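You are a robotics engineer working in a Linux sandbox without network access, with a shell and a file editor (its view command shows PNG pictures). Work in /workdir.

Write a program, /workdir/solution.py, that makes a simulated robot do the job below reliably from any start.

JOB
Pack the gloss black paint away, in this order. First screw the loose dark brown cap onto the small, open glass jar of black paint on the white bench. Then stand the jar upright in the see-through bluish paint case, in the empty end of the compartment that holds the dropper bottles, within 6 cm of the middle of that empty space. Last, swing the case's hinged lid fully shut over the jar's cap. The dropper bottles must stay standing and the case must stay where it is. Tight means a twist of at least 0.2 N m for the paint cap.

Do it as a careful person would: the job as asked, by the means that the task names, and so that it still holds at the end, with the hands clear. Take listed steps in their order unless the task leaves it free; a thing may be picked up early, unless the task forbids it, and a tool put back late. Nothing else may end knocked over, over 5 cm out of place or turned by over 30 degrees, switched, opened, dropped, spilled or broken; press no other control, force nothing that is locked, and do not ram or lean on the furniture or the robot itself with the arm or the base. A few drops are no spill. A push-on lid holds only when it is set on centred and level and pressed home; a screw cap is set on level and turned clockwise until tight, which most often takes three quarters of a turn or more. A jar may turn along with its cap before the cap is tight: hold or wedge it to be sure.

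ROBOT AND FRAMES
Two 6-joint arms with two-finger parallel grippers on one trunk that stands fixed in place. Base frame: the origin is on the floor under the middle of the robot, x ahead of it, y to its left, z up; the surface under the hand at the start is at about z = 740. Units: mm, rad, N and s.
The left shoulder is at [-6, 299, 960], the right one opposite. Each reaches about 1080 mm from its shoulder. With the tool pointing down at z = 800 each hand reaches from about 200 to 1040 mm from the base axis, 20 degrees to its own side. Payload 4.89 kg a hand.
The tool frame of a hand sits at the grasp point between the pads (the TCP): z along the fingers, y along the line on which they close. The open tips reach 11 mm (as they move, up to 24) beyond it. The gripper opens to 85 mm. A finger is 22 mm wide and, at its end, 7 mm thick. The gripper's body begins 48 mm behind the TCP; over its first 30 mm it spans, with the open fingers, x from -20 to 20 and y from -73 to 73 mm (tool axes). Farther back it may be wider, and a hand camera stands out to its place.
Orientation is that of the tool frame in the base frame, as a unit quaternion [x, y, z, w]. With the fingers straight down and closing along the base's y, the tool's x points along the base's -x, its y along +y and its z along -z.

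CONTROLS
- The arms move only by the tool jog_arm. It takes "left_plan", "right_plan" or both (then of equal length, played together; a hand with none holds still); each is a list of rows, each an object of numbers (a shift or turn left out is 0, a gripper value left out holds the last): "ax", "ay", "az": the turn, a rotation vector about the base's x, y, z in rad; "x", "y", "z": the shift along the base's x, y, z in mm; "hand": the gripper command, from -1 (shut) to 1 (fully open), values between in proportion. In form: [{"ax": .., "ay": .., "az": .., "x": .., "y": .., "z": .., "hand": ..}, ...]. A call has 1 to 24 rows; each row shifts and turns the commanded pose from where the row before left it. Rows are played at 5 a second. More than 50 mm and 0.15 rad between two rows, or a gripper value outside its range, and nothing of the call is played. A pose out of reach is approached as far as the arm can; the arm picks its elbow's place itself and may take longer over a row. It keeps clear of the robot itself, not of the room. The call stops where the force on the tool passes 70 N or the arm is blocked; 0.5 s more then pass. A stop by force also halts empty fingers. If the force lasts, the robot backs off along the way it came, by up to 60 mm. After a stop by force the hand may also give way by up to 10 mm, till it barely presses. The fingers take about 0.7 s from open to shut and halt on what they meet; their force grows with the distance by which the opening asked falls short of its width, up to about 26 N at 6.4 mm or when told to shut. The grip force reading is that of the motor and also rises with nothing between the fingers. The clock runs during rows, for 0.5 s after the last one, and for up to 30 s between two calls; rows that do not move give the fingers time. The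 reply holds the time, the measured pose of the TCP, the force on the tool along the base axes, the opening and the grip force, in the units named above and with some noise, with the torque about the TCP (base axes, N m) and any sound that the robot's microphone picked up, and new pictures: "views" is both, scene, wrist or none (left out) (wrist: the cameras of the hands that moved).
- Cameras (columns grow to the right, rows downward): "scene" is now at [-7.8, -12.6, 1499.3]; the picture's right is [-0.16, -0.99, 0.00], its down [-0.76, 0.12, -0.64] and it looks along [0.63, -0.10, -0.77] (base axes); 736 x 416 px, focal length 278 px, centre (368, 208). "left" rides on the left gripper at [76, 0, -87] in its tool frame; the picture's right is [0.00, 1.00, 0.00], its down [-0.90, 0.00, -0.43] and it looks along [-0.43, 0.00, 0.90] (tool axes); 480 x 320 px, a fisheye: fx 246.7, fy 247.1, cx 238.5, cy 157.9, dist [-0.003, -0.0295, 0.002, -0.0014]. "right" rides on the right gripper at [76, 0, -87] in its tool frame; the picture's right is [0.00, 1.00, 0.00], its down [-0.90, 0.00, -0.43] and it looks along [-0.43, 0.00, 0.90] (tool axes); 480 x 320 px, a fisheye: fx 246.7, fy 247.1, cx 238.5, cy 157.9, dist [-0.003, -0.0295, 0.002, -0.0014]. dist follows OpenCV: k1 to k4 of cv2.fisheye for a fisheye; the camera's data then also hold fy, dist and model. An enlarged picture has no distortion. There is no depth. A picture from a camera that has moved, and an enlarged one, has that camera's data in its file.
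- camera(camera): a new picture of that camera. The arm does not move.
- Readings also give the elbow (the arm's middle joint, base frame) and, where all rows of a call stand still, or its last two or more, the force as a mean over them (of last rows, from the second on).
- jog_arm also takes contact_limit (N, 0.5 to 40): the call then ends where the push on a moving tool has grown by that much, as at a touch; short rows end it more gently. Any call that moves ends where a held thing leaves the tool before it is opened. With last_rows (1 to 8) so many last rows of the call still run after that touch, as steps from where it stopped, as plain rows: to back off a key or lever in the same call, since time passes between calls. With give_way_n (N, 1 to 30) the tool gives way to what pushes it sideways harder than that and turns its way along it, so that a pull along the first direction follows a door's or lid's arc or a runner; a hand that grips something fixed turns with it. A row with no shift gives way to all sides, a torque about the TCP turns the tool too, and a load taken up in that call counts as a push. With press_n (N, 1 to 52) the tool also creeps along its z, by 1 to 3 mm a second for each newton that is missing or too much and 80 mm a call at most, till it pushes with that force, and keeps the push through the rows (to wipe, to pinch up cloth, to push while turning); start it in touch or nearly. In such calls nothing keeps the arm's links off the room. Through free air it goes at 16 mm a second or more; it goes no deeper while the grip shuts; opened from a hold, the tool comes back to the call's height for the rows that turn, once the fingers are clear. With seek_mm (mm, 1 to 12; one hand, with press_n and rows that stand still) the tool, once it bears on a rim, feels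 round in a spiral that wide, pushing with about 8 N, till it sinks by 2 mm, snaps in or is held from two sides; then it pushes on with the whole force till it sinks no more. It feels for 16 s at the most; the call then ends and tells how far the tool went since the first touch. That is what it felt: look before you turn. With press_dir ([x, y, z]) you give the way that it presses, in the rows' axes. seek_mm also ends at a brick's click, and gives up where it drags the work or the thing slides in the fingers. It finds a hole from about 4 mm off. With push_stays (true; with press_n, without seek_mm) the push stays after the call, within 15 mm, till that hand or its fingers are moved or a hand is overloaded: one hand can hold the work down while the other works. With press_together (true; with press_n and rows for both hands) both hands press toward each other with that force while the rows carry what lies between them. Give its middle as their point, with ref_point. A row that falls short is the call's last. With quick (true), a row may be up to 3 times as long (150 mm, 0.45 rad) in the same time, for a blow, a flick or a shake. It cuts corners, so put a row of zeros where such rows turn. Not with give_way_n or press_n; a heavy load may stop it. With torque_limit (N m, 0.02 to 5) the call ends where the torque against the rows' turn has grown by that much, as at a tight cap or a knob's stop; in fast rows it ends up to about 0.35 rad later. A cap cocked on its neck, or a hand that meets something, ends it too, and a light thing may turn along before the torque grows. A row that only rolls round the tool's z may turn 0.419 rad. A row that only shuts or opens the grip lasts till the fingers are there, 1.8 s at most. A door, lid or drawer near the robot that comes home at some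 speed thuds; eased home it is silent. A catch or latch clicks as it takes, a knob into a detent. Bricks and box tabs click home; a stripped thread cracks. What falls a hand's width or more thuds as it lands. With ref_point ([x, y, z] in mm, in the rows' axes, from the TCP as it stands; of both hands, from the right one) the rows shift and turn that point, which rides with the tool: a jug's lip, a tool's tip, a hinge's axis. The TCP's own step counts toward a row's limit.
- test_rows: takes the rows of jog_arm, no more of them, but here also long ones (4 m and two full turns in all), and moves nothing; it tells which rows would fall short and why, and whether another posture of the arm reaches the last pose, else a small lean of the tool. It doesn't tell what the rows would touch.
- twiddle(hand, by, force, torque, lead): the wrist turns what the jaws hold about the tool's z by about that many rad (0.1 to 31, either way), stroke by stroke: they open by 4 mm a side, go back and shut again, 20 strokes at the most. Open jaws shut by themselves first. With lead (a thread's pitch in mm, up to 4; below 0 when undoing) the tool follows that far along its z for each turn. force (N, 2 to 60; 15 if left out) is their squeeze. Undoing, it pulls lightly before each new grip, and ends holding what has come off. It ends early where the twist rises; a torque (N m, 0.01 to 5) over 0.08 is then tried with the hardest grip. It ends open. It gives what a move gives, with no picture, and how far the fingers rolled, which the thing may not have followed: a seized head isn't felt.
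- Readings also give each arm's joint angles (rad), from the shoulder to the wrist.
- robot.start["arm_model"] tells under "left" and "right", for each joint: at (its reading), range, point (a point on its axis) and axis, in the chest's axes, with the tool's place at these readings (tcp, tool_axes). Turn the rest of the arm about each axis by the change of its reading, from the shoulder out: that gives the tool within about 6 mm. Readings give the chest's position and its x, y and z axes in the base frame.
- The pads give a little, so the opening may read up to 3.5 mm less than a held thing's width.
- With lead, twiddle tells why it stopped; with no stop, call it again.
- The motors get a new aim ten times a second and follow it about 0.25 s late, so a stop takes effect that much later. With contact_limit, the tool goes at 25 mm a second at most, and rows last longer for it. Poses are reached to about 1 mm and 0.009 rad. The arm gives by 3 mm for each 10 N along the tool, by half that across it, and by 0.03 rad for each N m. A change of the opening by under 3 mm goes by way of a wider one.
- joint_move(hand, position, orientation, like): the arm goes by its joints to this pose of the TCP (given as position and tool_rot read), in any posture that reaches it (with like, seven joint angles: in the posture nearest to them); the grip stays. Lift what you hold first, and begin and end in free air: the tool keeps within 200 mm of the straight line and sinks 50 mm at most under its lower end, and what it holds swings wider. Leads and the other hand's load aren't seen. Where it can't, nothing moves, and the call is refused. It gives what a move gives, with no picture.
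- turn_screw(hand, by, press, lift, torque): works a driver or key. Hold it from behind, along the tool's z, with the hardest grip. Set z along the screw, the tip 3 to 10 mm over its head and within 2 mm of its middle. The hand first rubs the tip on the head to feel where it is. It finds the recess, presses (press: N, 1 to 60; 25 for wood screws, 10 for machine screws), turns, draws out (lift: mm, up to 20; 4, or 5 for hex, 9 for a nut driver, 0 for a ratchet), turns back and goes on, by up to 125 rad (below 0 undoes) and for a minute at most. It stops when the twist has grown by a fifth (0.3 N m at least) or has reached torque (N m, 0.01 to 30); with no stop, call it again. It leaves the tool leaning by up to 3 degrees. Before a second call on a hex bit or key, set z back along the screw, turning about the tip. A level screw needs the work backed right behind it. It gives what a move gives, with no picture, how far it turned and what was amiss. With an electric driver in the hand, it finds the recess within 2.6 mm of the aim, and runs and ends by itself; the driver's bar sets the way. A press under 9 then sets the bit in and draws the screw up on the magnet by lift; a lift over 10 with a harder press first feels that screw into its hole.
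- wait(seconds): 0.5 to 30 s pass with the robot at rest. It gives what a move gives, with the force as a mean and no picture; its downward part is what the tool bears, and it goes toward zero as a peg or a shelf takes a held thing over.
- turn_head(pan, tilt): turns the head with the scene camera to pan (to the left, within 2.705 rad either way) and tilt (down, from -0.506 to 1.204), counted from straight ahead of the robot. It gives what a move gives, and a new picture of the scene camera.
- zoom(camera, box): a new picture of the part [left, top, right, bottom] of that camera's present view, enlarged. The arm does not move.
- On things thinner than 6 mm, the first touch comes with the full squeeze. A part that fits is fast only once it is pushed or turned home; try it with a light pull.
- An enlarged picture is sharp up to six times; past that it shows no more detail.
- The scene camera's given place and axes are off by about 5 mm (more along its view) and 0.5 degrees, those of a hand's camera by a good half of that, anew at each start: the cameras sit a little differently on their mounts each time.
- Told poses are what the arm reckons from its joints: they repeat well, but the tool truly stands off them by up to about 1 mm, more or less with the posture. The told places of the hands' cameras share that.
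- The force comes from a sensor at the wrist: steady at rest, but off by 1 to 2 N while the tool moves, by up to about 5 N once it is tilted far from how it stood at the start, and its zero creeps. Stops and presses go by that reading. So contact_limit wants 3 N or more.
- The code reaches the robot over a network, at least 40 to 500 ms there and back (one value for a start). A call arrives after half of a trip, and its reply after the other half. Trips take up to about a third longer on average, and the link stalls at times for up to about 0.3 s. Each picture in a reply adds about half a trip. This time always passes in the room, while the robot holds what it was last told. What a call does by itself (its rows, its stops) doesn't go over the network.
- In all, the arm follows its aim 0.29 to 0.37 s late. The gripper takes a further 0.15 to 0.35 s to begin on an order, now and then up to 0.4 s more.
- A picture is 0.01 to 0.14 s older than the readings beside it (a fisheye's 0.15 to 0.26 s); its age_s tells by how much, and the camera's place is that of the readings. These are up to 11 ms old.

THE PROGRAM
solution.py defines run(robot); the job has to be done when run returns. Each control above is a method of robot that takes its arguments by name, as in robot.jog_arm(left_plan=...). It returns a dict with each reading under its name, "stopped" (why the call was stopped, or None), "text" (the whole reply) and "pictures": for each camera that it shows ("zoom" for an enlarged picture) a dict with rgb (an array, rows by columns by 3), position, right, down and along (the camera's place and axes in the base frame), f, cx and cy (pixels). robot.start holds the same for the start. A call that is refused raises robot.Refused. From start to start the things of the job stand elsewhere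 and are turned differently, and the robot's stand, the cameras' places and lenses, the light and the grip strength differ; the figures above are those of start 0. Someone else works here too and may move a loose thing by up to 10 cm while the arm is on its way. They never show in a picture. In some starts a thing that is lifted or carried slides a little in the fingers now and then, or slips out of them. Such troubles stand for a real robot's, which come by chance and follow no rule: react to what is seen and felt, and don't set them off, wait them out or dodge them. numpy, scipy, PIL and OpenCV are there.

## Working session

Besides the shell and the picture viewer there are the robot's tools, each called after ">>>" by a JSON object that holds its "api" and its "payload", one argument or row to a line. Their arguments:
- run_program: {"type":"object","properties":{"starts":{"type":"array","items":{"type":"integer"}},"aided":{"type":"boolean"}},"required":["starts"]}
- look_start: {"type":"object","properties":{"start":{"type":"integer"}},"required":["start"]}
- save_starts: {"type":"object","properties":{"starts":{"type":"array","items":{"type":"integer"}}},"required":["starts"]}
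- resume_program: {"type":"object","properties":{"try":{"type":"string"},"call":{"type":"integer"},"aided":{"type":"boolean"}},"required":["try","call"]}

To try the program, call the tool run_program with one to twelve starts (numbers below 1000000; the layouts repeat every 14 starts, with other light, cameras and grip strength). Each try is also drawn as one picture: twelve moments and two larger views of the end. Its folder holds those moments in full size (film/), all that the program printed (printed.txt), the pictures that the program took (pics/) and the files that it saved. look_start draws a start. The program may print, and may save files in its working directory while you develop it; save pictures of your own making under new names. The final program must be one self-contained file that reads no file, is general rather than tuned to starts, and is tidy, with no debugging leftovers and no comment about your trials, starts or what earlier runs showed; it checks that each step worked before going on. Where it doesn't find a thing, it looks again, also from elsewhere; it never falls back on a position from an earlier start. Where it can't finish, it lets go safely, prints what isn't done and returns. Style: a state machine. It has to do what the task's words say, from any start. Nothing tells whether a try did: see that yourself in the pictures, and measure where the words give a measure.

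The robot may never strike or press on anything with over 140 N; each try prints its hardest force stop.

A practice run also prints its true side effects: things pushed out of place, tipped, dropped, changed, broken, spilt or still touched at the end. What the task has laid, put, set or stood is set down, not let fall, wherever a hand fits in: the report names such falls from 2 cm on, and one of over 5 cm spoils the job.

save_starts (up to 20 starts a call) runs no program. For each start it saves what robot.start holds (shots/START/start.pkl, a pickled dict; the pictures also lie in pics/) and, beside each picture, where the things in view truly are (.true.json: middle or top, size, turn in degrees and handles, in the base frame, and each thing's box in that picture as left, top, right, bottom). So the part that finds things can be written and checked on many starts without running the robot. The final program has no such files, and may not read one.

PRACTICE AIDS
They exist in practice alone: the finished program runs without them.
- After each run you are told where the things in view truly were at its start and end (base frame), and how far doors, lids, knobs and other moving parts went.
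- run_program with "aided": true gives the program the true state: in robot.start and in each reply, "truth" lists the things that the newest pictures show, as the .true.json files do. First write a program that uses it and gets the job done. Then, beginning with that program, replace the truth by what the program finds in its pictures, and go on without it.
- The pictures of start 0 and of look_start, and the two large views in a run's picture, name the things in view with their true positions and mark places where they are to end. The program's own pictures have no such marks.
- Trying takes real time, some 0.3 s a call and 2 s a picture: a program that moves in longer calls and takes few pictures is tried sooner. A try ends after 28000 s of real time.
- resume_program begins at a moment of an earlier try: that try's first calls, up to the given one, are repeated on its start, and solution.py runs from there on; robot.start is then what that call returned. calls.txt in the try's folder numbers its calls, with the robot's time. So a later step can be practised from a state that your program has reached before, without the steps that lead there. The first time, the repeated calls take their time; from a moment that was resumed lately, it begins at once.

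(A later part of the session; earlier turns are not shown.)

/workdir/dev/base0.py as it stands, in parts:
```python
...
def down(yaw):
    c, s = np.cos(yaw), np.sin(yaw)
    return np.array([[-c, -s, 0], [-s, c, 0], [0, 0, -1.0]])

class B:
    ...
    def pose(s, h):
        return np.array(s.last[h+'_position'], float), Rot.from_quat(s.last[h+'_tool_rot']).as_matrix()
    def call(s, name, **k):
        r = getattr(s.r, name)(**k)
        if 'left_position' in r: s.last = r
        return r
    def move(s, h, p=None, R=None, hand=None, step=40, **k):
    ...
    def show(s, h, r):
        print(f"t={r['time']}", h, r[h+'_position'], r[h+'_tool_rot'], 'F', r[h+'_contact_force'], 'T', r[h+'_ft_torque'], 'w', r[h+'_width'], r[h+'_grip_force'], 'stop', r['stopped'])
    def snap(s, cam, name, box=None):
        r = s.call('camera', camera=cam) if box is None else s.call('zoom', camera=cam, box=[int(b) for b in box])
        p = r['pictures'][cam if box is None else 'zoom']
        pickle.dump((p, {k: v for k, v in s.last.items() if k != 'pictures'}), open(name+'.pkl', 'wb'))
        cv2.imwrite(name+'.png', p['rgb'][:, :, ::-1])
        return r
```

```bash
cd /workdir; ls -R runs/002_start0 | head -70; cut -c1-420 runs/002_start0/printed.txt | head -80; cat runs/002_start0/calls.txt | cut -c1-200
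```

```text
runs/002_start0:
a_case.pkl
a_case.png
a_scene.pkl
a_scene.png
b_left.pkl
b_left.png
c_left.pkl
c_left.png
c_zoom.pkl
c_zoom.png
calls.txt
d_left.pkl
d_left.png
d_zoom.pkl
d_zoom.png
e_left.pkl
e_left.png
e_zoom.pkl
e_zoom.png
film
film.png
pics
printed.txt
solution.py

runs/002_start0/film:
00_0s.png
01_0s.png
02_5s.png
03_5s.png
04_5s.png
05_5s.png
06_12s.png
07_12s.png
08_12s.png
09_12s.png
10_12s.png
11_12s.png

runs/002_start0/pics:
000_left.json
000_left.png
000_right.json
000_right.png
000_scene.json
000_scene.png
001_zoom.json
001_zoom.png
002_zoom.json
002_zoom.png
004_left.json
004_left.png
007_left.json
007_left.png
008_zoom.json
008_zoom.png
010_left.json
010_left.png
011_zoom.json
011_zoom.png
015_left.json
015_left.png
016_zoom.json
016_zoom.png
/workdir/runs/002_start0 ['.link', 'solution.py', 'printed.txt', 'pics']
[{'name': 'paint jar', 'centre': [785.0, 10.0, 763.0], 'size': [34.0, 34.0, 47.0], 'yaw': -99.0, 'tilt': 0, 'foot_top_z': [740.0, 787.0]}, {'name': 'paint case', 'top': [560.0, -156.0, 744.0], 'size': [150.0, 360.0], 'yaw': 135.0}, {'name': 'paint case lid', 'centre': [634.0, -231.0, 948.0], 'handles': [[650.0, -247.0, 1061.0]], 'moves': 'turns', 'axis': [0.71, 0.71, 0.0], 'pivot': [619.0, -215.0, 826.0], 'now': 100.
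4.16 times; it has an f, cx and cy of its own
dict_keys(['stopped', 'text', '4.16 times; it has an f, cx and cy of its own', 'truth', 'pictures'])
{'position': array([  -7.8,  -12.6, 1499.3]), 'right': array([-0.1585, -0.9874,  0.    ]), 'down': array([-0.7576,  0.1216, -0.6413]), 'along': array([ 0.6332, -0.1016, -0.7673]), 'f': 1157.0, 'cx': 526.1, 'cy': 324.5, 'age_s': 0.033, 'rgb': (416, 736, 3)}
[{'name': 'paint jar', 'centre': [785.0, 10.0, 763.0], 'size': [34.0, 34.0, 47.0], 'yaw': -99.0, 'tilt': 0, 'foot_top_z': [740.0, 787.0]}, {'name': 'paint case', 'top': [560.0, -156.0, 744.0], 'size': [150.0, 360.0], 'yaw': 135.0}, {'name': 'paint case lid', 'centre': [634.0, -231.0, 948.0], 'handles': [[650.0, -247.0, 1061.0]], 'moves': 'turns', 'axis': [0.71, 0.71, 0.0], 'pivot': [619.0, -215.0, 826.0], 'now': 100.
t=3.2 left [700.6, 150.0, 999.6] [0.384, 0.923, -0.002, -0.001] F [-0.1, 0.0, 0.4] T [-0.01, -0.02, -0.01] w 85.2 0.1 stop None
time: 3.2
left_position: [700.6, 150.0, 999.6]
left_tool_rot: [0.384, 0.923, -0.002, -0.001]
left_contact_force: [-0.1, 0.0, 0.4]
left_ft_torque: [-0.01, -0.02, -0.01]
left_width: 85.2
left_grip_force: 0.1
left_joint angles: [0.204, 0.494, 0.0, 1.314, 1.805, 1.566, -0.585]
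left_elbow: [256.1, 372.2, 1333.9]
right_position: [435.1, -189.7, 1238.8]
right_tool_rot: [0.0, 1.0, 0.0, 0.001]
right_contact_force: [0.4, -0.6, -0.1]
right_ft_torque: [0.1, 0.06, 0.02]
right_width: 85.2
right_grip_force: 0.1
right_joint angles: [0.241, -0.141, 0.0, 1.454, 1.314, 1.571, 0.243]
right_elbow: [0.0, -427.9, 1381.1]
left joints allow a turn about the tool's z of: [2.443, -3.491]
chest position: [0.0, -0.0, 959.8]
chest axes: [[1.0, 0.0, 0.0], [0.0, 1.0, 0.0], [0.0, 0.0, 1.0]]
head pan, tilt: [-0.159, 0.874]
[{'name': 'paint jar', 'centre': [785.0, 10.0, 763.0], 'size': [34.0, 34.0, 47.0], 'yaw': -99.0, 'tilt': 0, 'foot_top_z': [740.0, 787.0]}, {'name': 'paint case lid', 'centre': [634.0, -231.0, 948.0], 'handles': [[650.0, -247.0, 1061.0]], 'moves': 'turns', 'axis': [0.71, 0.71, 0.0], 'pivot': [619.0, -215.0, 826.0], 'now': 100.0, 'shut_open': [0.0, 100.0]}, {'name': 'paint cap', 'centre': [891.0, 184.0, 748.0], 'size':
t=5.4 left [784.7, 9.9, 850.3] [-0.004, 1.0, 0.001, 0.001] F [0.4, 0.2, 0.0] T [-0.02, 0.06, -0.02] w 85.2 0.0 stop None
[{'name': 'paint jar', 'centre': [785.0, 10.0, 763.0], 'size': [34.0, 34.0, 47.0], 'yaw': -99.0, 'tilt': 0, 'foot_top_z': [740.0, 787.0]}, {'name': 'paint case', 'top': [560.0, -156.0, 744.0], 'size': [150.0, 360.0], 'yaw': 135.0}, {'name': 'paint case lid', 'centre': [634.0, -231.0, 948.0], 'handles': [[650.0, -247.0, 1061.0]], 'moves': 'turns', 'axis': [0.71, 0.71, 0.0], 'pivot': [619.0, -215.0, 826.0], 'now': 100.
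[{'name': 'paint jar', 'centre': [785.0, 10.0, 763.0], 'size': [34.0, 34.0, 47.0], 'yaw': -99.0, 'tilt': 0, 'foot_top_z': [740.0, 787.0]}, {'name': 'paint case', 'top': [560.0, -156.0, 744.0], 'size': [150.0, 360.0], 'yaw': 135.0}, {'name': 'paint case lid', 'centre': [634.0, -231.0, 948.0], 'handles': [[650.0, -247.0, 1061.0]], 'moves': 'turns', 'axis': [0.71, 0.71, 0.0], 'pivot': [619.0, -215.0, 826.0], 'now': 100.
{'position': array([708.5,   9.6, 937.1]), 'right': array([-0.0093,  1.    ,  0.0027]), 'down': array([0.9015, 0.0072, 0.4328]), 'along': array([ 0.4328,  0.0064, -0.9015]), 'f': 945.5, 'cx': 233.6, 'cy': 231.0, 'age_s': 0.196, 'rgb': (480, 480, 3)}
t=7.3 left [800.1, 190.0, 830.2] [0.001, 1.0, 0.001, 0.001] F [-0.1, 0.2, 0.1] T [-0.01, -0.03, -0.01] w 85.2 0.0 stop None
[{'name': 'paint jar', 'centre': [785.0, 10.0, 763.0], 'size': [34.0, 34.0, 47.0], 'yaw': -99.0, 'tilt': 0, 'foot_top_z': [740.0, 787.0]}, {'name': 'paint case lid', 'centre': [634.0, -231.0, 948.0], 'handles': [[650.0, -247.0, 1061.0]], 'moves': 'turns', 'axis': [0.71, 0.71, 0.0], 'pivot': [619.0, -215.0, 826.0], 'now': 100.0, 'shut_open': [0.0, 100.0]}, {'name': 'paint cap', 'centre': [891.0, 184.0, 748.0], 'size':
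t=9.3 left [800.2, 189.8, 999.6] [0.001, 1.0, 0.002, -0.001] F [-0.4, 0.2, -0.2] T [-0.02, -0.06, -0.01] w 85.2 0.1 stop None
t=11.6 left [600.0, -10.1, 1000.0] [0.385, 0.923, 0.001, 0.0] F [0.1, 0.1, 0.1] T [0.0, 0.0, -0.02] w 85.2 0.1 stop None
[{'name': 'paint jar', 'centre': [785.0, 10.0, 763.0], 'size': [34.0, 34.0, 47.0], 'yaw': -99.0, 'tilt': 0, 'foot_top_z': [740.0, 787.0]}, {'name': 'paint case lid', 'centre': [634.0, -231.0, 948.0], 'handles': [[650.0, -247.0, 1061.0]], 'moves': 'turns', 'axis': [0.71, 0.71, 0.0], 'pivot': [619.0, -215.0, 826.0], 'now': 100.0, 'shut_open': [0.0, 100.0]}, {'name': 'dropper bottle', 'centre': [558.0, -61.0, 784.0], 's
1 0.1 s zoom
2 0.2 s zoom
3 3.2 s jog_arm
4 3.3 s camera
5 5.4 s jog_arm
6 5.4 s camera
7 5.5 s zoom
8 7.3 s jog_arm
9 7.4 s camera
10 7.5 s zoom
11 9.3 s jog_arm
12 11.6 s jog_arm
13 11.7 s camera
14 11.8 s zoom
```

```bash
cd /workdir; grep -o "{'name': 'paint cap[^}]*}" runs/002_start0/printed.txt | sort -u; grep -o "'name': '[^']*'" runs/002_start0/printed.txt | sort | uniq -c; cat > dev/mont.py <<'EOF'
import sys, cv2, numpy as np
def mont(out, files, cols=3, h=None):
    ims=[cv2.imread(f) if isinstance(f,str) else f for f in files]
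    if h: ims=[cv2.resize(i,(int(i.shape[1]*h/i.shape[0]),h),interpolation=cv2.INTER_AREA) for i in ims]
    rows=[]
    for k in range(0,len(ims),cols):
        r=ims[k:k+cols]; H=max(i.shape[0] for i in r)
        rows.append(np.hstack([np.pad(i,((0,H-i.shape[0]),(0,0),(0,0))) for i in r]))
    W=max(r.shape[1] for r in rows)
    cv2.imwrite(out,np.vstack([np.pad(r,((0,0),(0,W-r.shape[1]),(0,0))) for r in rows]))
if __name__=='__main__':
    mont('/workdir/dev/m.png', sys.argv[3:], int(sys.argv[1]), int(sys.argv[2]) or None)
EOF
cd runs/002_start0; python3 ../../dev/mont.py 3 0 a_scene.png a_case.png b_left.png c_left.png c_zoom.png d_zoom.png d_left.png e_left.png e_zoom.png
```

```text
{'name': 'paint cap', 'centre': [891.0, 184.0, 748.0], 'size': [33.0, 33.0, 17.0], 'yaw': -135.0, 'tilt': 0, 'foot_top_z': [740.0, 757.0]}
      1 'name': 'airbrush holder'
      1 'name': 'airbrush'
      2 'name': 'art brush'
     42 'name': 'dropper bottle'
      4 'name': 'paint cap'
      7 'name': 'paint case lid'
      5 'name': 'paint case'
      7 'name': 'paint jar'
      8 'name': 'paint stirrer'
      9 'name': 'spare mixing cup'
```

View /workdir/dev/m.png

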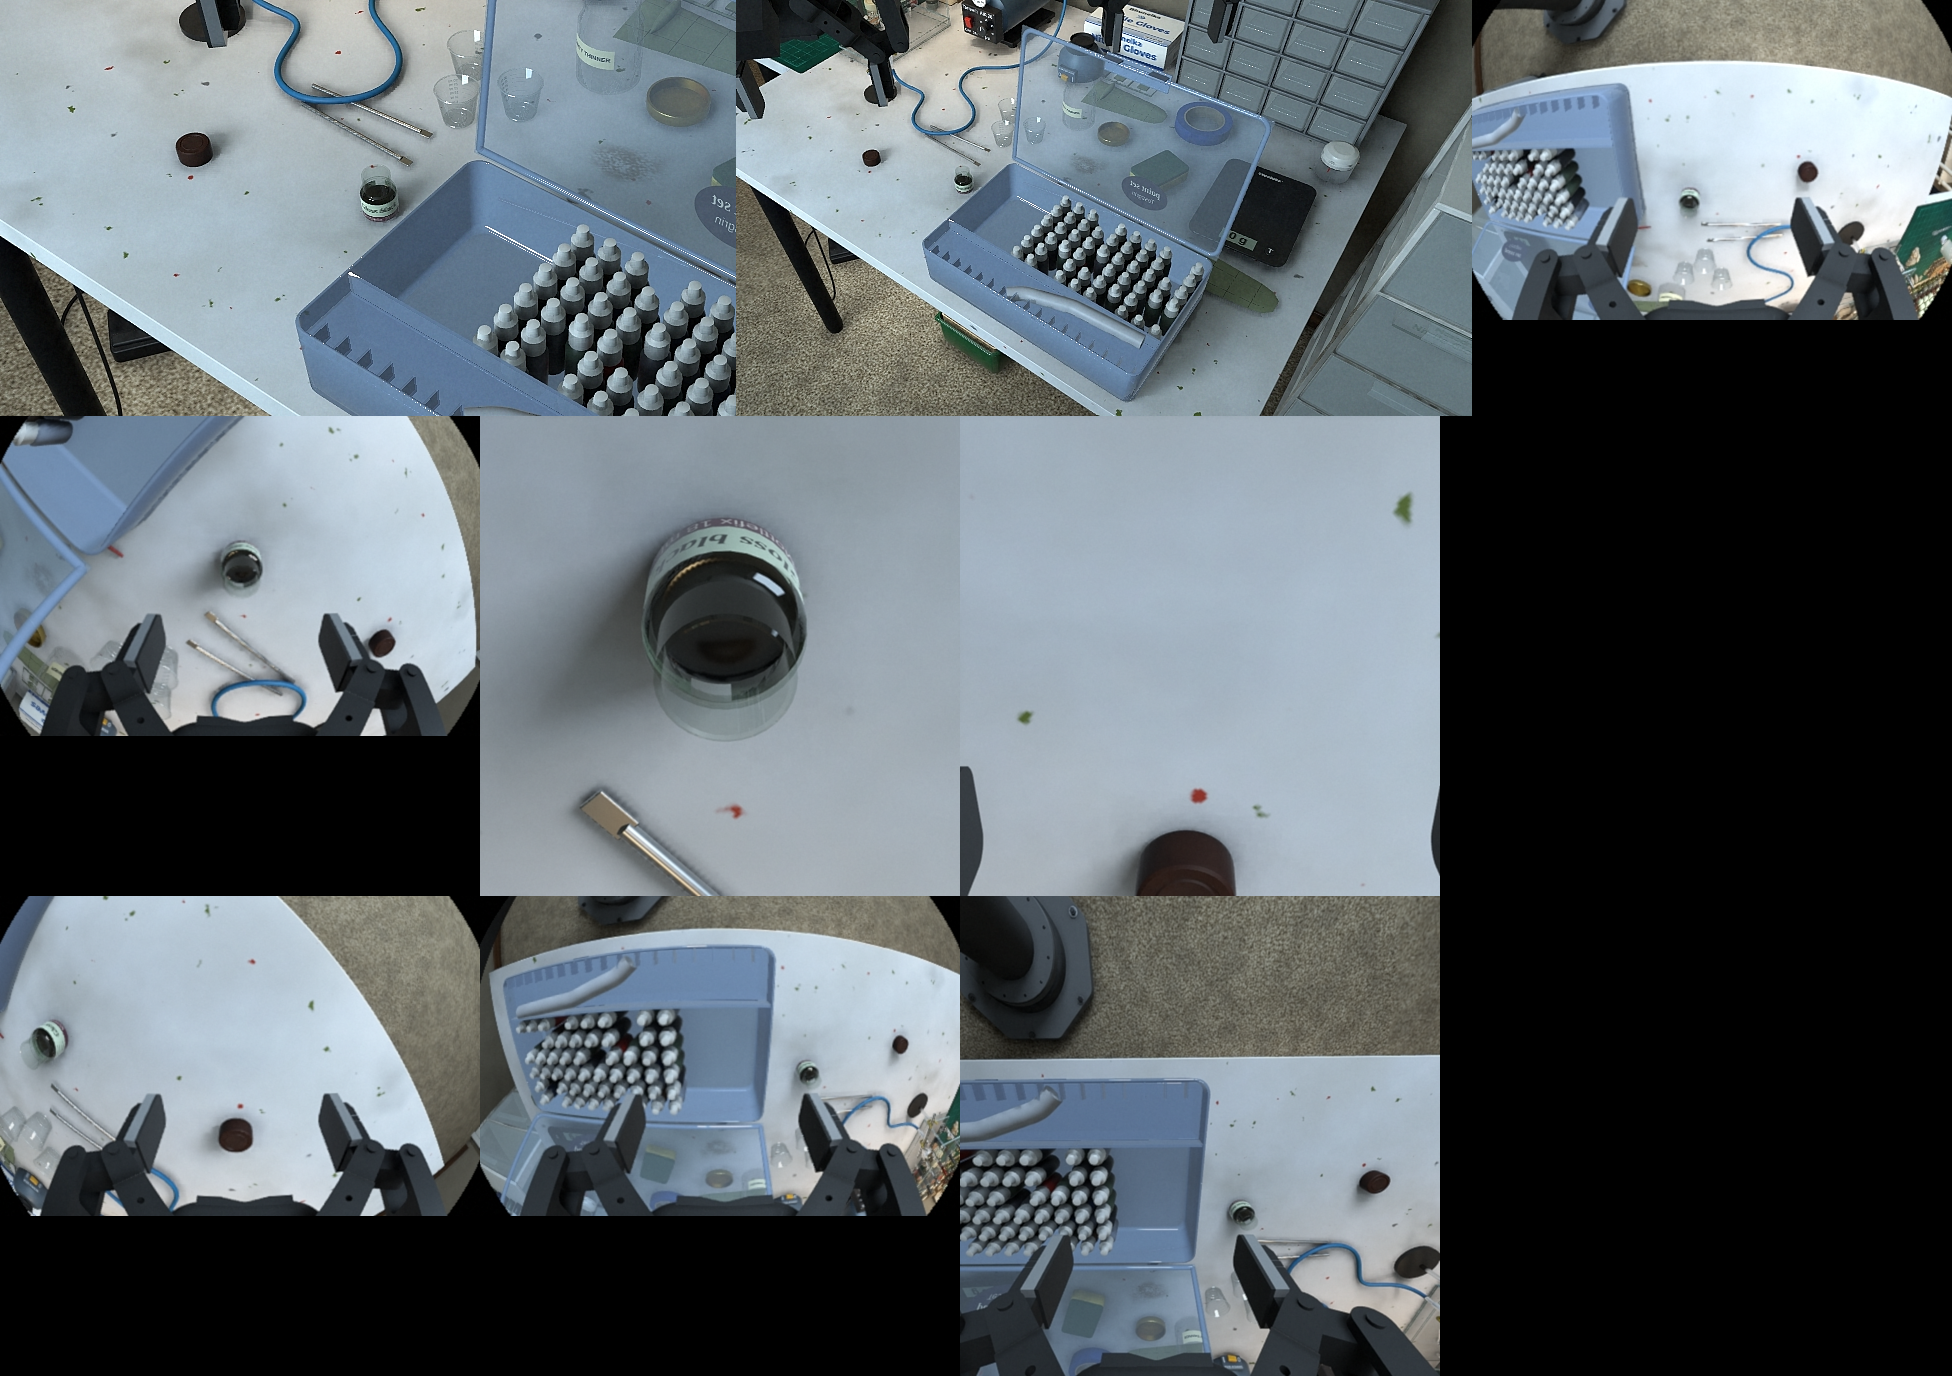

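```bash
cd /workdir; cat dev/base0.py > solution.py; cat >> solution.py <<'EOF'

def T(r, name):
    for t in r.get('truth', []):
        if t['name'] == name and 'centre' in t: return t

def run(robot):
    b = B(robot)
    b.move('left', [700, 150, 1000], down(-0.785))
    r = b.snap('left', 'b_left')
    cap = np.array(T(r, 'paint cap')['centre']); jar = np.array(T(r, 'paint jar')['centre'])
    print(cap, jar)
    b.move('left', [cap[0], cap[1], 850], down(1.5), hand=0.3)
    b.move('left', [cap[0], cap[1], 767], down(1.5), hand=0.3, step=20)
    b.snap('left', 'c0')
    b.move('left', hand=-1)
    b.snap('left', 'c1')
    b.move('left', [cap[0], cap[1], 830], down(1.5), step=20)
    r = b.snap('left', 'c2'); print(T(r, 'paint cap'))
    b.move('left', [jar[0], jar[1], 830], down(1.5), step=20)
    r = b.snap('left', 'c3'); print(T(r, 'paint cap'), T(r, 'paint jar'))
    b.snap('left', 'c3z', [160, 120, 320, 280])
    r = b.move('left', [jar[0], jar[1], 795], down(1.5), step=2, contact_limit=4)
    print(r['text'])
    r = b.snap('left', 'c4'); print(T(r, 'paint cap'), T(r, 'paint jar'))
    for i in range(14):
        r = b.call('jog_arm', left_plan=[{'az': -0.1}]*3, press_n=8, torque_limit=0.3)
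        b.show('left', r)
        if i == 0 or r['stopped']: print(r['text'])
        r = b.call('camera', camera='left'); print('   ', T(r, 'paint cap'), T(r, 'paint jar'))
    b.snap('left', 'c5')
EOF
```

```text
(no output)
```

>>> {"api": "run_program", "payload": {
  "starts": [11],
  "aided": true
}}

```text
start 11: the program ran to its end; ended at 43 s after 43 calls; force stops 0; side effects: gloss black/cap is still touched; picture: runs/003_start11/film.png
truly, at the start (base frame, mm): paint jar middle [737.0, 180.0, 763.0], turned -17.0 degrees; paint case top [560.0, -156.0, 744.0], turned 135.0 degrees; paint case lid middle [634.0, -231.0, 948.0], turned to 100.0 degrees (shut 0.0, open 100.0)
truly, at the end (base frame, mm): paint jar middle [737.0, 179.0, 763.0], turned -35.0 degrees; paint case lid middle [634.0, -231.0, 948.0], turned to 100.0 degrees (shut 0.0, open 100.0); paint cap middle [737.0, 179.0, 782.0], turned -10.0 degrees; paint stirrer middle [898.0, 28.0, 742.0], turned -137.0 degrees; paint stirrer middle [930.0, 10.0, 742.0], turned -131.0 degrees; dropper bottle middle [558.0, -61.0, 784.0], turned 135.0 degrees; dropper bottle middle [577.0, -80.0, 784.0], turned 135.0 degrees; spare mixing cup middle [905.0, -78.0, 759.0], turned -95.0 degrees; dropper bottle middle [596.0, -99.0, 784.0], turned 135.0 degrees; dropper bottle middle [615.0, -118.0, 784.0], turned 135.0 degrees; dropper bottle middle [539.0, -80.0, 784.0], turned 135.0 degrees; dropper bottle middle [558.0, -99.0, 784.0], turned 135.0 degrees; dropper bottle middle [634.0, -137.0, 784.0], turned 135.0 degrees; dropper bottle middle [577.0, -118.0, 784.0], turned 135.0 degrees; dropper bottle middle [652.0, -156.0, 784.0], turned 135.0 degrees;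 dropper bottle middle [596.0, -137.0, 784.0], turned 135.0 degrees
truly, parts that move: paint case lid turns from 0 (shut) to 100 (open) degrees: 100 at the start, 100 to 100 on the way, 100 at the end
4.0, 34.0, 47.0], 'yaw': -29.0, 'tilt': 0, 'foot_top_z': [740.0, 787.0]}
t=34.6 left [737.5, 179.1, 800.9] [0.564, 0.826, -0.001, 0.003] F [0.8, -0.4, 8.0] T [0.06, 0.07, 0.03] w 32.3 25.1 stop None
    {'name': 'paint cap', 'centre': [737.0, 179.0, 783.0], 'size': [33.0, 33.0, 17.0], 'yaw': 76.0, 'tilt': 0, 'foot_top_z': [774.0, 791.0]} {'name': 'paint jar', 'centre': [738.0, 179.0, 763.0], 'size': [34.0, 34.0, 47.0], 'yaw': -29.0, 'tilt': 0, 'foot_top_z': [740.0, 787.0]}
t=36.2 left [737.4, 179.0, 800.7] [0.68, 0.733, -0.001, 0.003] F [0.1, 0.1, 5.9] T [-0.04, -0.09, 0.04] w 32.3 24.8 stop None
    {'name': 'paint cap', 'centre': [737.0, 179.0, 783.0], 'size': [33.0, 33.0, 17.0], 'yaw': 59.0, 'tilt': 0, 'foot_top_z': [774.0, 791.0]} {'name': 'paint jar', 'centre': [737.0, 179.0, 763.0], 'size': [34.0, 34.0, 47.0], 'yaw': -31.0, 'tilt': 0, 'foot_top_z': [740.0, 787.0]}
t=37.8 left [737.4, 179.2, 800.6] [0.783, 0.622, -0.001, 0.002] F [-0.6, 0.7, 7.0] T [-0.05, 0.15, 0.04] w 32.3 25.2 stop None
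    {'name': 'paint cap', 'centre': [738.0, 179.0, 783.0], 'size': [33.0, 33.0, 17.0], 'yaw': 42.0, 'tilt': 0, 'foot_top_z': [774.0, 791.0]} {'name': 'paint jar', 'centre': [738.0, 179.0, 763.0], 'size': [34.0, 34.0, 47.0], 'yaw': -31.0, 'tilt': 0, 'foot_top_z': [740.0, 787.0]}
t=39.3 left [737.2, 179.1, 800.4] [0.866, 0.5, 0.001, 0.003] F [0.7, 0.0, 8.3] T [0.01, 0.05, 0.06] w 32.3 24.9 stop None
    {'name': 'paint cap', 'centre': [737.0, 179.0, 782.0], 'size': [33.0, 33.0, 17.0], 'yaw': 25.0, 'tilt': 0, 'foot_top_z': [774.0, 791.0]} {'name': 'paint jar', 'centre': [737.0, 179.0, 763.0], 'size': [34.0, 34.0, 47.0], 'yaw': -32.0, 'tilt': 0, 'foot_top_z': [740.0, 787.0]}
t=40.9 left [737.3, 179.3, 800.3] [0.931, 0.365, -0.001, 0.001] F [-1.5, 1.0, 7.0] T [-0.04, 0.08, 0.05] w 32.3 24.7 stop None
    {'name': 'paint cap', 'centre': [737.0, 179.0, 782.0], 'size': [33.0, 33.0, 17.0], 'yaw': 8.0, 'tilt': 0, 'foot_top_z': [774.0, 791.0]} {'name': 'paint jar', 'centre': [737.0, 179.0, 763.0], 'size': [34.0, 34.0, 47.0], 'yaw': -34.0, 'tilt': 0, 'foot_top_z': [740.0, 787.0]}
t=42.5 left [737.4, 179.2, 800.1] [0.975, 0.223, -0.001, 0.001] F [-1.1, 0.3, 6.7] T [0.0, 0.08, 0.05] w 32.3 24.5 stop None
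    {'name': 'paint cap', 'centre': [737.0, 179.0, 782.0], 'size': [33.0, 33.0, 17.0], 'yaw': -10.0, 'tilt': 0, 'foot_top_z': [773.0, 790.0]} {'name': 'paint jar', 'centre': [737.0, 179.0, 763.0], 'size': [34.0, 34.0, 47.0], 'yaw': -35.0, 'tilt': 0, 'foot_top_z': [740.0, 787.0]}
```

```bash
cd /workdir; d=$(ls -d runs/* | tail -1); sed -e "s/'size': [^]]*], //g; s/'name': //g; s/'centre': //g; s/'foot_top_z'//g" $d/printed.txt | grep -v '^right_\|^chest\|^head\|elbow' | cut -c1-260; cd $d;  python3 ../../dev/mont.py 3 0 c0.png c1.png c2.png c3z.png c4.png c5.png
```

```text
t=3.2 left [699.9, 149.6, 1000.0] [0.382, 0.924, 0.0, 0.0] F [-0.5, 0.1, 0.9] T [-0.01, -0.06, 0.04] w 85.3 0.0 stop None
[891. 184. 748.] [737. 180. 763.]
t=7.7 left [890.5, 184.0, 850.5] [-0.681, 0.732, -0.001, -0.001] F [-0.4, 0.8, 0.0] T [-0.13, -0.04, 0.02] w 55.2 0.1 stop None
t=9.7 left [890.6, 183.6, 766.5] [-0.681, 0.732, -0.001, -0.001] F [0.1, 0.2, -0.1] T [-0.02, 0.02, 0.02] w 55.2 0.1 stop None
t=11.5 left [890.7, 183.8, 766.7] [-0.681, 0.732, 0.0, 0.0] F [-0.1, -0.4, 0.8] T [0.04, -0.04, 0.02] w 32.8 25.1 stop None
t=13.3 left [891.3, 183.8, 830.3] [-0.681, 0.732, 0.0, 0.0] F [-0.1, 0.7, -0.4] T [-0.1, -0.01, 0.02] w 32.3 24.7 stop None
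{'paint cap', [891.0, 184.0, 812.0], 'yaw': -129.0, 'tilt': 0, : [803.0, 820.0]}
t=15.9 left [737.3, 180.0, 830.1] [-0.681, 0.732, 0.0, 0.0] F [0.5, 0.0, -0.1] T [-0.01, 0.08, 0.02] w 32.3 24.9 stop None
{'paint cap', [737.0, 180.0, 812.0], 'yaw': -129.0, 'tilt': 0, : [804.0, 821.0]} {'paint jar', [737.0, 180.0, 763.0], 'yaw': -17.0, 'tilt': 0, : [740.0, 787.0]}
t=20.3 left [737.2, 179.3, 802.6] [-0.681, 0.732, 0.0, 0.0] F [-0.2, 0.2, 1.1] T [-0.02, -0.03, 0.02] w 32.3 24.5 stop stopped in row 16 (left hand): the force on the tool changed by as much as was asked; the commanded pose now lies on the row's line, as far a
time: 20.3
left_position: [737.2, 179.3, 802.6]
left_tool_rot: [-0.681, 0.732, 0.0, 0.0]
left_contact_force: [-0.2, 0.2, 1.1]
left_ft_torque: [-0.02, -0.03, 0.02]
left_width: 32.3
left_grip_force: 24.5
left_joint angles: [0.154, 0.744, 0.0, 1.449, 2.192, 1.571, 1.655]
left joints allow a turn about the tool's z of: [4.712, -1.396]
stopped in row 16 (left hand): the force on the tool changed by as much as was asked; the commanded pose now lies on the row's line, as far along as the tool got
{'paint cap', [737.0, 179.0, 784.0], 'yaw': -129.0, 'tilt': 0, : [776.0, 793.0]} {'paint jar', [737.0, 179.0, 763.0], 'yaw': -17.0, 'tilt': 0, : [740.0, 787.0]}
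t=21.9 left [737.3, 179.1, 802.4] [-0.566, 0.824, -0.001, 0.002] F [0.3, 0.3, 8.6] T [-0.03, 0.02, 0.05] w 32.3 24.7 stop None
time: 21.9
left_position: [737.3, 179.1, 802.4]
left_tool_rot: [-0.566, 0.824, -0.001, 0.002]
left_contact_force: [0.3, 0.3, 8.6]
left_ft_torque: [-0.03, 0.02, 0.05]
left_width: 32.3
left_grip_force: 24.7
left_joint angles: [0.154, 0.744, 0.0, 1.452, 2.199, 1.571, 1.36]
left joints allow a turn about the tool's z of: [4.363, -1.571]
    {'paint cap', [737.0, 179.0, 784.0], 'yaw': -146.0, 'tilt': 0, : [776.0, 793.0]} {'paint jar', [738.0, 179.0, 763.0], 'yaw': -21.0, 'tilt': 0, : [740.0, 787.0]}
t=23.5 left [737.7, 179.1, 802.2] [-0.438, 0.899, -0.001, 0.0] F [-1.3, -0.3, 9.0] T [0.11, 0.11, 0.04] w 32.3 24.5 stop None
    {'paint cap', [738.0, 179.0, 784.0], 'yaw': -163.0, 'tilt': 0, : [776.0, 793.0]} {'paint jar', [738.0, 179.0, 763.0], 'yaw': -22.0, 'tilt': 0, : [740.0, 787.0]}
t=25.1 left [737.5, 179.4, 802.1] [-0.296, 0.955, -0.003, 0.001] F [-1.2, -1.9, 6.7] T [0.0, 0.09, 0.05] w 32.3 24.9 stop None
    {'paint cap', [738.0, 179.0, 784.0], 'yaw': 179.0, 'tilt': 0, : [775.0, 793.0]} {'paint jar', [738.0, 179.0, 763.0], 'yaw': -23.0, 'tilt': 0, : [740.0, 787.0]}
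t=26.6 left [737.5, 178.9, 801.7] [-0.151, 0.989, -0.001, 0.003] F [-1.4, 0.4, 8.9] T [-0.01, 0.1, 0.05] w 32.3 24.5 stop None
    {'paint cap', [738.0, 179.0, 784.0], 'yaw': 162.0, 'tilt': 0, : [775.0, 792.0]} {'paint jar', [738.0, 179.0, 763.0], 'yaw': -24.0, 'tilt': 0, : [740.0, 787.0]}
t=28.2 left [737.6, 179.1, 801.5] [-0.003, 1.0, -0.002, 0.002] F [0.5, -0.1, 7.9] T [0.04, 0.05, 0.05] w 32.3 24.8 stop None
    {'paint cap', [738.0, 179.0, 784.0], 'yaw': 145.0, 'tilt': 0, : [775.0, 792.0]} {'paint jar', [738.0, 179.0, 763.0], 'yaw': -25.0, 'tilt': 0, : [740.0, 787.0]}
t=29.8 left [737.2, 178.9, 801.4] [0.146, 0.989, -0.001, 0.003] F [0.4, -0.3, 5.7] T [0.0, 0.01, 0.03] w 32.3 24.5 stop None
    {'paint cap', [737.0, 179.0, 783.0], 'yaw': 128.0, 'tilt': 0, : [775.0, 792.0]} {'paint jar', [737.0, 179.0, 763.0], 'yaw': -27.0, 'tilt': 0, : [740.0, 787.0]}
t=31.4 left [737.6, 178.9, 801.2] [0.294, 0.956, -0.002, 0.001] F [-1.8, 0.2, 8.5] T [0.06, 0.07, 0.06] w 32.3 25.0 stop None
    {'paint cap', [738.0, 179.0, 783.0], 'yaw': 111.0, 'tilt': 0, : [775.0, 792.0]} {'paint jar', [738.0, 179.0, 763.0], 'yaw': -27.0, 'tilt': 0, : [740.0, 787.0]}
t=33.0 left [737.6, 179.2, 801.1] [0.431, 0.902, -0.002, 0.003] F [0.8, -0.1, 5.9] T [-0.1, 0.02, 0.03] w 32.3 25.1 stop None
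    {'paint cap', [738.0, 179.0, 783.0], 'yaw': 94.0, 'tilt': 0, : [774.0, 792.0]} {'paint jar', [738.0, 179.0, 763.0], 'yaw': -29.0, 'tilt': 0, : [740.0, 787.0]}
t=34.6 left [737.5, 179.1, 800.9] [0.564, 0.826, -0.001, 0.003] F [0.8, -0.4, 8.0] T [0.06, 0.07, 0.03] w 32.3 25.1 stop None
    {'paint cap', [737.0, 179.0, 783.0], 'yaw': 76.0, 'tilt': 0, : [774.0, 791.0]} {'paint jar', [738.0, 179.0, 763.0], 'yaw': -29.0, 'tilt': 0, : [740.0, 787.0]}
t=36.2 left [737.4, 179.0, 800.7] [0.68, 0.733, -0.001, 0.003] F [0.1, 0.1, 5.9] T [-0.04, -0.09, 0.04] w 32.3 24.8 stop None
    {'paint cap', [737.0, 179.0, 783.0], 'yaw': 59.0, 'tilt': 0, : [774.0, 791.0]} {'paint jar', [737.0, 179.0, 763.0], 'yaw': -31.0, 'tilt': 0, : [740.0, 787.0]}
t=37.8 left [737.4, 179.2, 800.6] [0.783, 0.622, -0.001, 0.002] F [-0.6, 0.7, 7.0] T [-0.05, 0.15, 0.04] w 32.3 25.2 stop None
    {'paint cap', [738.0, 179.0, 783.0], 'yaw': 42.0, 'tilt': 0, : [774.0, 791.0]} {'paint jar', [738.0, 179.0, 763.0], 'yaw': -31.0, 'tilt': 0, : [740.0, 787.0]}
t=39.3 left [737.2, 179.1, 800.4] [0.866, 0.5, 0.001, 0.003] F [0.7, 0.0, 8.3] T [0.01, 0.05, 0.06] w 32.3 24.9 stop None
    {'paint cap', [737.0, 179.0, 782.0], 'yaw': 25.0, 'tilt': 0, : [774.0, 791.0]} {'paint jar', [737.0, 179.0, 763.0], 'yaw': -32.0, 'tilt': 0, : [740.0, 787.0]}
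t=40.9 left [737.3, 179.3, 800.3] [0.931, 0.365, -0.001, 0.001] F [-1.5, 1.0, 7.0] T [-0.04, 0.08, 0.05] w 32.3 24.7 stop None
    {'paint cap', [737.0, 179.0, 782.0], 'yaw': 8.0, 'tilt': 0, : [774.0, 791.0]} {'paint jar', [737.0, 179.0, 763.0], 'yaw': -34.0, 'tilt': 0, : [740.0, 787.0]}
t=42.5 left [737.4, 179.2, 800.1] [0.975, 0.223, -0.001, 0.001] F [-1.1, 0.3, 6.7] T [0.0, 0.08, 0.05] w 32.3 24.5 stop None
    {'paint cap', [737.0, 179.0, 782.0], 'yaw': -10.0, 'tilt': 0, : [773.0, 790.0]} {'paint jar', [737.0, 179.0, 763.0], 'yaw': -35.0, 'tilt': 0, : [740.0, 787.0]}
```

View /workdir/dev/m.png

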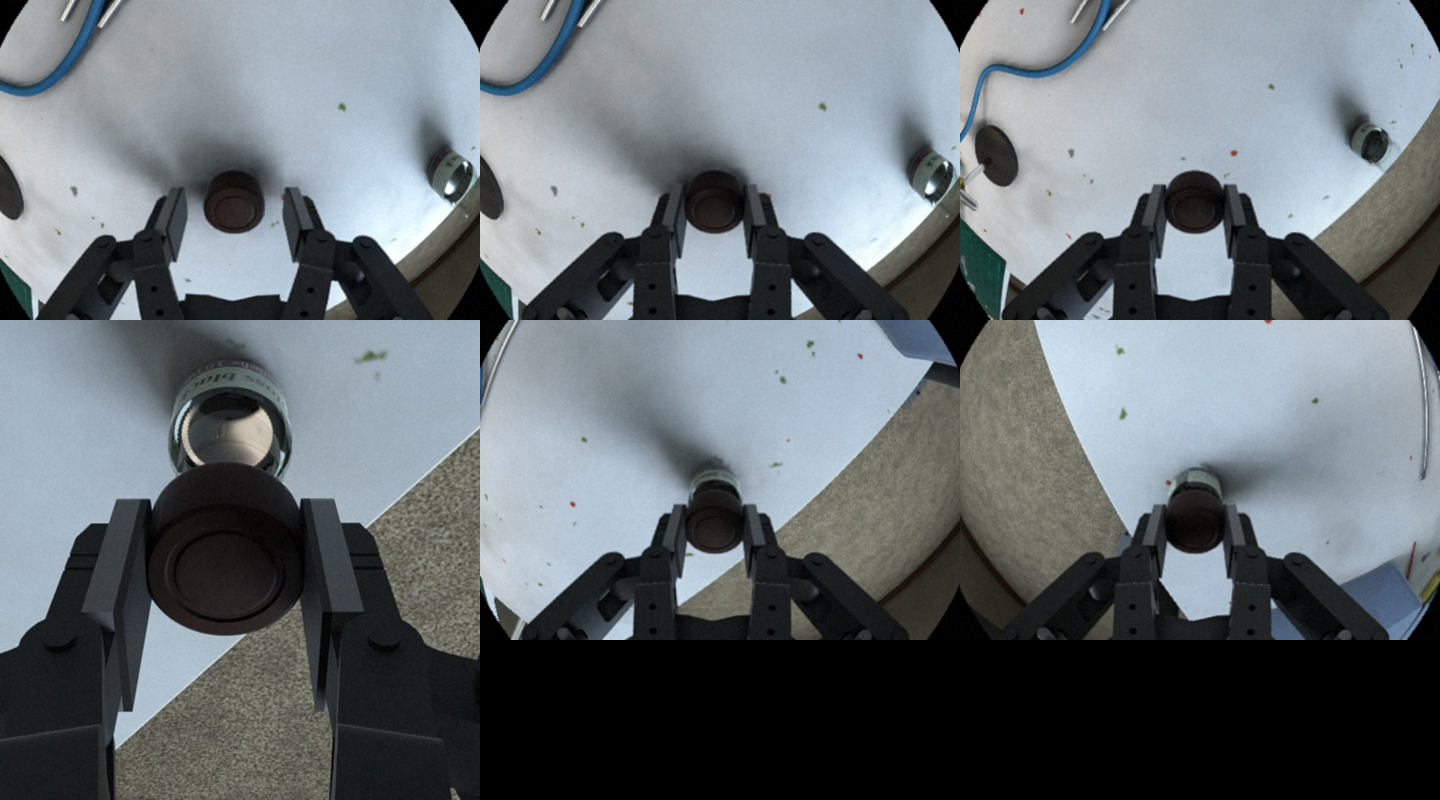

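```bash
cd /workdir; cat dev/base0.py > solution.py; cat >> solution.py <<'EOF'

def T(r, name):
    for t in r.get('truth', []):
        if t['name'] == name and 'centre' in t: return t['centre'], t['yaw'], t['tilt'], t['foot_top_z']

def run(robot):
    b = B(robot)
    b.move('left', hand=0.1)
    b.call('jog_arm', left_plan=[{'az': 0.4}]*13)
    b.move('left', hand=-1)
    for press, n in [(8, 4), (15, 2), (25, 2), (35, 2), (45, 2)]:
      for i in range(n):
        r = b.call('jog_arm', left_plan=[{'az': -0.1}]*4, press_n=press, torque_limit=0.5)
        b.show('left', r)
        r = b.call('camera', camera='left'); print('   ', press, T(r, 'paint cap'), T(r, 'paint jar'))
    b.snap('left', 'c5')
EOF
```

```text
(no output)
```

>>> {"api": "resume_program", "payload": {
  "try": "003_start11",
  "call": 42,
  "aided": true
}}

```text
start 11: the program ran to its end; ended at 72 s after 28 calls; force stops 0; side effects: gloss black is still touched; picture: runs/004_start11/film.png
truly, at the start (base frame, mm): paint jar middle [737.0, 180.0, 763.0], turned -17.0 degrees; paint case top [560.0, -156.0, 744.0], turned 135.0 degrees; paint case lid middle [634.0, -231.0, 948.0], turned to 100.0 degrees (shut 0.0, open 100.0)
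truly, at the end (base frame, mm): paint jar middle [740.0, 179.0, 763.0], turned 99.0 degrees; paint case lid middle [634.0, -231.0, 948.0], turned to 100.0 degrees (shut 0.0, open 100.0); paint cap middle [740.0, 179.0, 782.0], turned 91.0 degrees; paint stirrer middle [898.0, 28.0, 742.0], turned -137.0 degrees; paint stirrer middle [930.0, 10.0, 742.0], turned -131.0 degrees; dropper bottle middle [558.0, -61.0, 784.0], turned 135.0 degrees; spare mixing cup middle [905.0, -78.0, 759.0], turned -95.0 degrees; dropper bottle middle [577.0, -80.0, 784.0], turned 135.0 degrees; dropper bottle middle [596.0, -99.0, 784.0], turned 135.0 degrees; dropper bottle middle [615.0, -118.0, 784.0], turned 135.0 degrees; dropper bottle middle [539.0, -80.0, 784.0], turned 135.0 degrees; dropper bottle middle [558.0, -99.0, 784.0], turned 135.0 degrees; dropper bottle middle [634.0, -137.0, 784.0], turned 135.0 degrees; dropper bottle middle [577.0, -118.0, 784.0], turned 135.0 degrees; dropper bottle middle [652.0, -156.0, 784.0], turned 135.0 degrees; dropper bottle middle [596.0, -137.0, 784.0], turned 135.0 degrees
truly, parts that move: paint case lid turns from 0 (shut) to 100 (open) degrees: 100 at the start, 100 to 100 on the way, 100 at the end
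T [-0.01, 0.17, 0.05] w 32.8 25.0 stop None
    8 ([738.0, 179.0, 782.0], -55.0, 0, [773.0, 790.0]) ([738.0, 179.0, 763.0], -60.0, 0, [740.0, 787.0])
t=55.2 left [737.2, 179.2, 796.1] [-0.61, 0.793, -0.002, 0.002] F [-0.7, -1.2, 7.6] T [-0.03, 0.11, 0.05] w 32.8 24.6 stop None
    8 ([737.0, 179.0, 782.0], -78.0, 0, [773.0, 790.0]) ([737.0, 179.0, 763.0], -82.0, 0, [740.0, 787.0])
t=57.0 left [737.5, 179.2, 796.1] [-0.437, 0.899, -0.003, 0.002] F [0.3, -0.8, 8.5] T [-0.09, 0.1, 0.04] w 32.8 24.7 stop None
    8 ([738.0, 179.0, 782.0], -101.0, 0, [773.0, 790.0]) ([738.0, 179.0, 763.0], -106.0, 0, [740.0, 787.0])
t=58.8 left [738.3, 178.6, 796.1] [-0.25, 0.968, -0.002, 0.002] F [-2.2, -0.8, 14.4] T [-0.05, 0.01, 0.09] w 32.8 24.8 stop None
    15 ([738.0, 179.0, 782.0], -124.0, 0, [773.0, 790.0]) ([738.0, 179.0, 763.0], -125.0, 0, [740.0, 787.0])
t=60.6 left [738.4, 179.0, 796.0] [-0.053, 0.999, -0.002, 0.004] F [-2.1, -0.8, 16.0] T [0.05, 0.09, 0.1] w 32.8 24.7 stop None
    15 ([738.0, 179.0, 782.0], -147.0, 0, [773.0, 790.0]) ([738.0, 179.0, 763.0], -148.0, 0, [740.0, 787.0])
t=62.3 left [739.3, 178.6, 796.0] [0.145, 0.989, -0.002, 0.004] F [-3.0, -1.3, 25.9] T [-0.02, -0.02, 0.12] w 32.8 24.9 stop None
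    25 ([739.0, 179.0, 782.0], -170.0, 0, [773.0, 790.0]) ([739.0, 179.0, 763.0], -167.0, 0, [740.0, 787.0])
t=64.1 left [739.3, 178.5, 796.0] [0.341, 0.94, -0.001, 0.006] F [0.6, -2.0, 23.0] T [-0.07, 0.13, 0.13] w 32.8 24.5 stop None
    25 ([739.0, 179.0, 782.0], 167.0, 0, [773.0, 790.0]) ([739.0, 179.0, 763.0], 170.0, 0, [740.0, 787.0])
t=65.9 left [740.7, 178.4, 795.1] [0.52, 0.854, 0.001, 0.007] F [-0.7, 0.3, 33.6] T [-0.06, -0.01, 0.15] w 32.8 24.9 stop None
    35 ([741.0, 179.0, 781.0], 146.0, 0, [773.0, 790.0]) ([741.0, 179.0, 763.0], 152.0, 0, [740.0, 787.0])
t=67.7 left [740.3, 178.8, 793.3] [0.678, 0.735, 0.0, 0.007] F [-1.6, -1.2, 32.4] T [-0.09, 0.07, 0.18] w 32.3 24.4 stop None
    35 ([741.0, 179.0, 781.0], 127.0, 0, [773.0, 790.0]) ([741.0, 179.0, 763.0], 134.0, 0, [740.0, 786.0])
t=69.5 left [740.8, 178.5, 784.6] [0.812, 0.584, 0.001, 0.005] F [1.9, -0.4, 31.9] T [-0.1, -0.21, 0.16] w 32.3 24.7 stop None
    45 ([741.0, 179.0, 781.0], 110.0, 0, [773.0, 790.0]) ([741.0, 179.0, 763.0], 118.0, 0, [740.0, 787.0])
t=71.3 left [739.8, 178.7, 766.5] [0.911, 0.412, 0.005, 0.004] F [1.6, -0.1, 21.3] T [0.02, -0.03, 0.05] w 33.2 24.5 stop None
    45 ([740.0, 179.0, 782.0], 91.0, 0, [773.0, 790.0]) ([740.0, 179.0, 763.0], 99.0, 0, [740.0, 787.0])
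```

```bash
cd /workdir; cat runs/003_start11/calls.txt | head -16 | tr '\n' ';'; cat dev/base0.py > solution.py; cat >> solution.py <<'EOF'

def T(r, name):
    for t in r.get('truth', []):
        if t['name'] == name and 'centre' in t: return t['centre'], t['yaw'], t['tilt'], t['foot_top_z']

def run(robot):
    b = B(robot)
    r = b.call('camera', camera='left')
    for off in [(1,0), (0,1.5), (2,0), (0,-2.5), (-3,0), (0,4)]:
        jar = T(r, 'paint jar')[0]
        b.move('left', [jar[0]+off[0], jar[1]+off[1], 820], down(1.5), step=10)
        r = b.move('left', [jar[0]+off[0], jar[1]+off[1], 799], down(1.5), step=2, contact_limit=4)
        r = b.call('camera', camera='left'); print('OFF', off, T(r, 'paint cap'), T(r, 'paint jar'))
        p, R = b.pose('left')
        b.move('left', [p[0], p[1], 825], step=5)
        r = b.call('camera', camera='left'); print('    ', T(r, 'paint cap'), T(r, 'paint jar'))
    jar = T(r, 'paint jar')[0]
    for k, yaw in enumerate([1.5, 0, -1.5, 3.0]):
        b.move('left', [jar[0]+76*np.cos(yaw), jar[1]+76*np.sin(yaw), 830], down(yaw) if k < 3 else down(0.7))
        if k == 3: b.move('left', R=down(yaw))
        b.snap('left', f'n{k}', [190, 0, 290, 100])
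    # side views
    b.move('left', [jar[0], jar[1], 900], down(1.5))
    b.move('left', [jar[0], jar[1], 900], down(0))
    R = Rot.from_rotvec([0, -0.9, 0]).as_matrix() @ down(0)
    b.move('left', [jar[0]-20, jar[1], 900], R)
    b.move('left', [jar[0]-20, jar[1], 840], R)
    b.snap('left', 's0')
    b.snap('left', 's1', [170, 0, 310, 140])
EOF
```

```text
1 3.2 s jog_arm;2 3.4 s camera;3 7.7 s jog_arm;4 9.7 s jog_arm;5 9.8 s camera;6 11.5 s jog_arm;7 11.6 s camera;8 13.3 s jog_arm;9 13.4 s camera;10 15.9 s jog_arm;11 16.0 s camera;12 16.3 s zoom;13 20.3 s jog_arm;14 20.4 s camera;15 21.9 s jog_arm;16 22.0 s camera;
```

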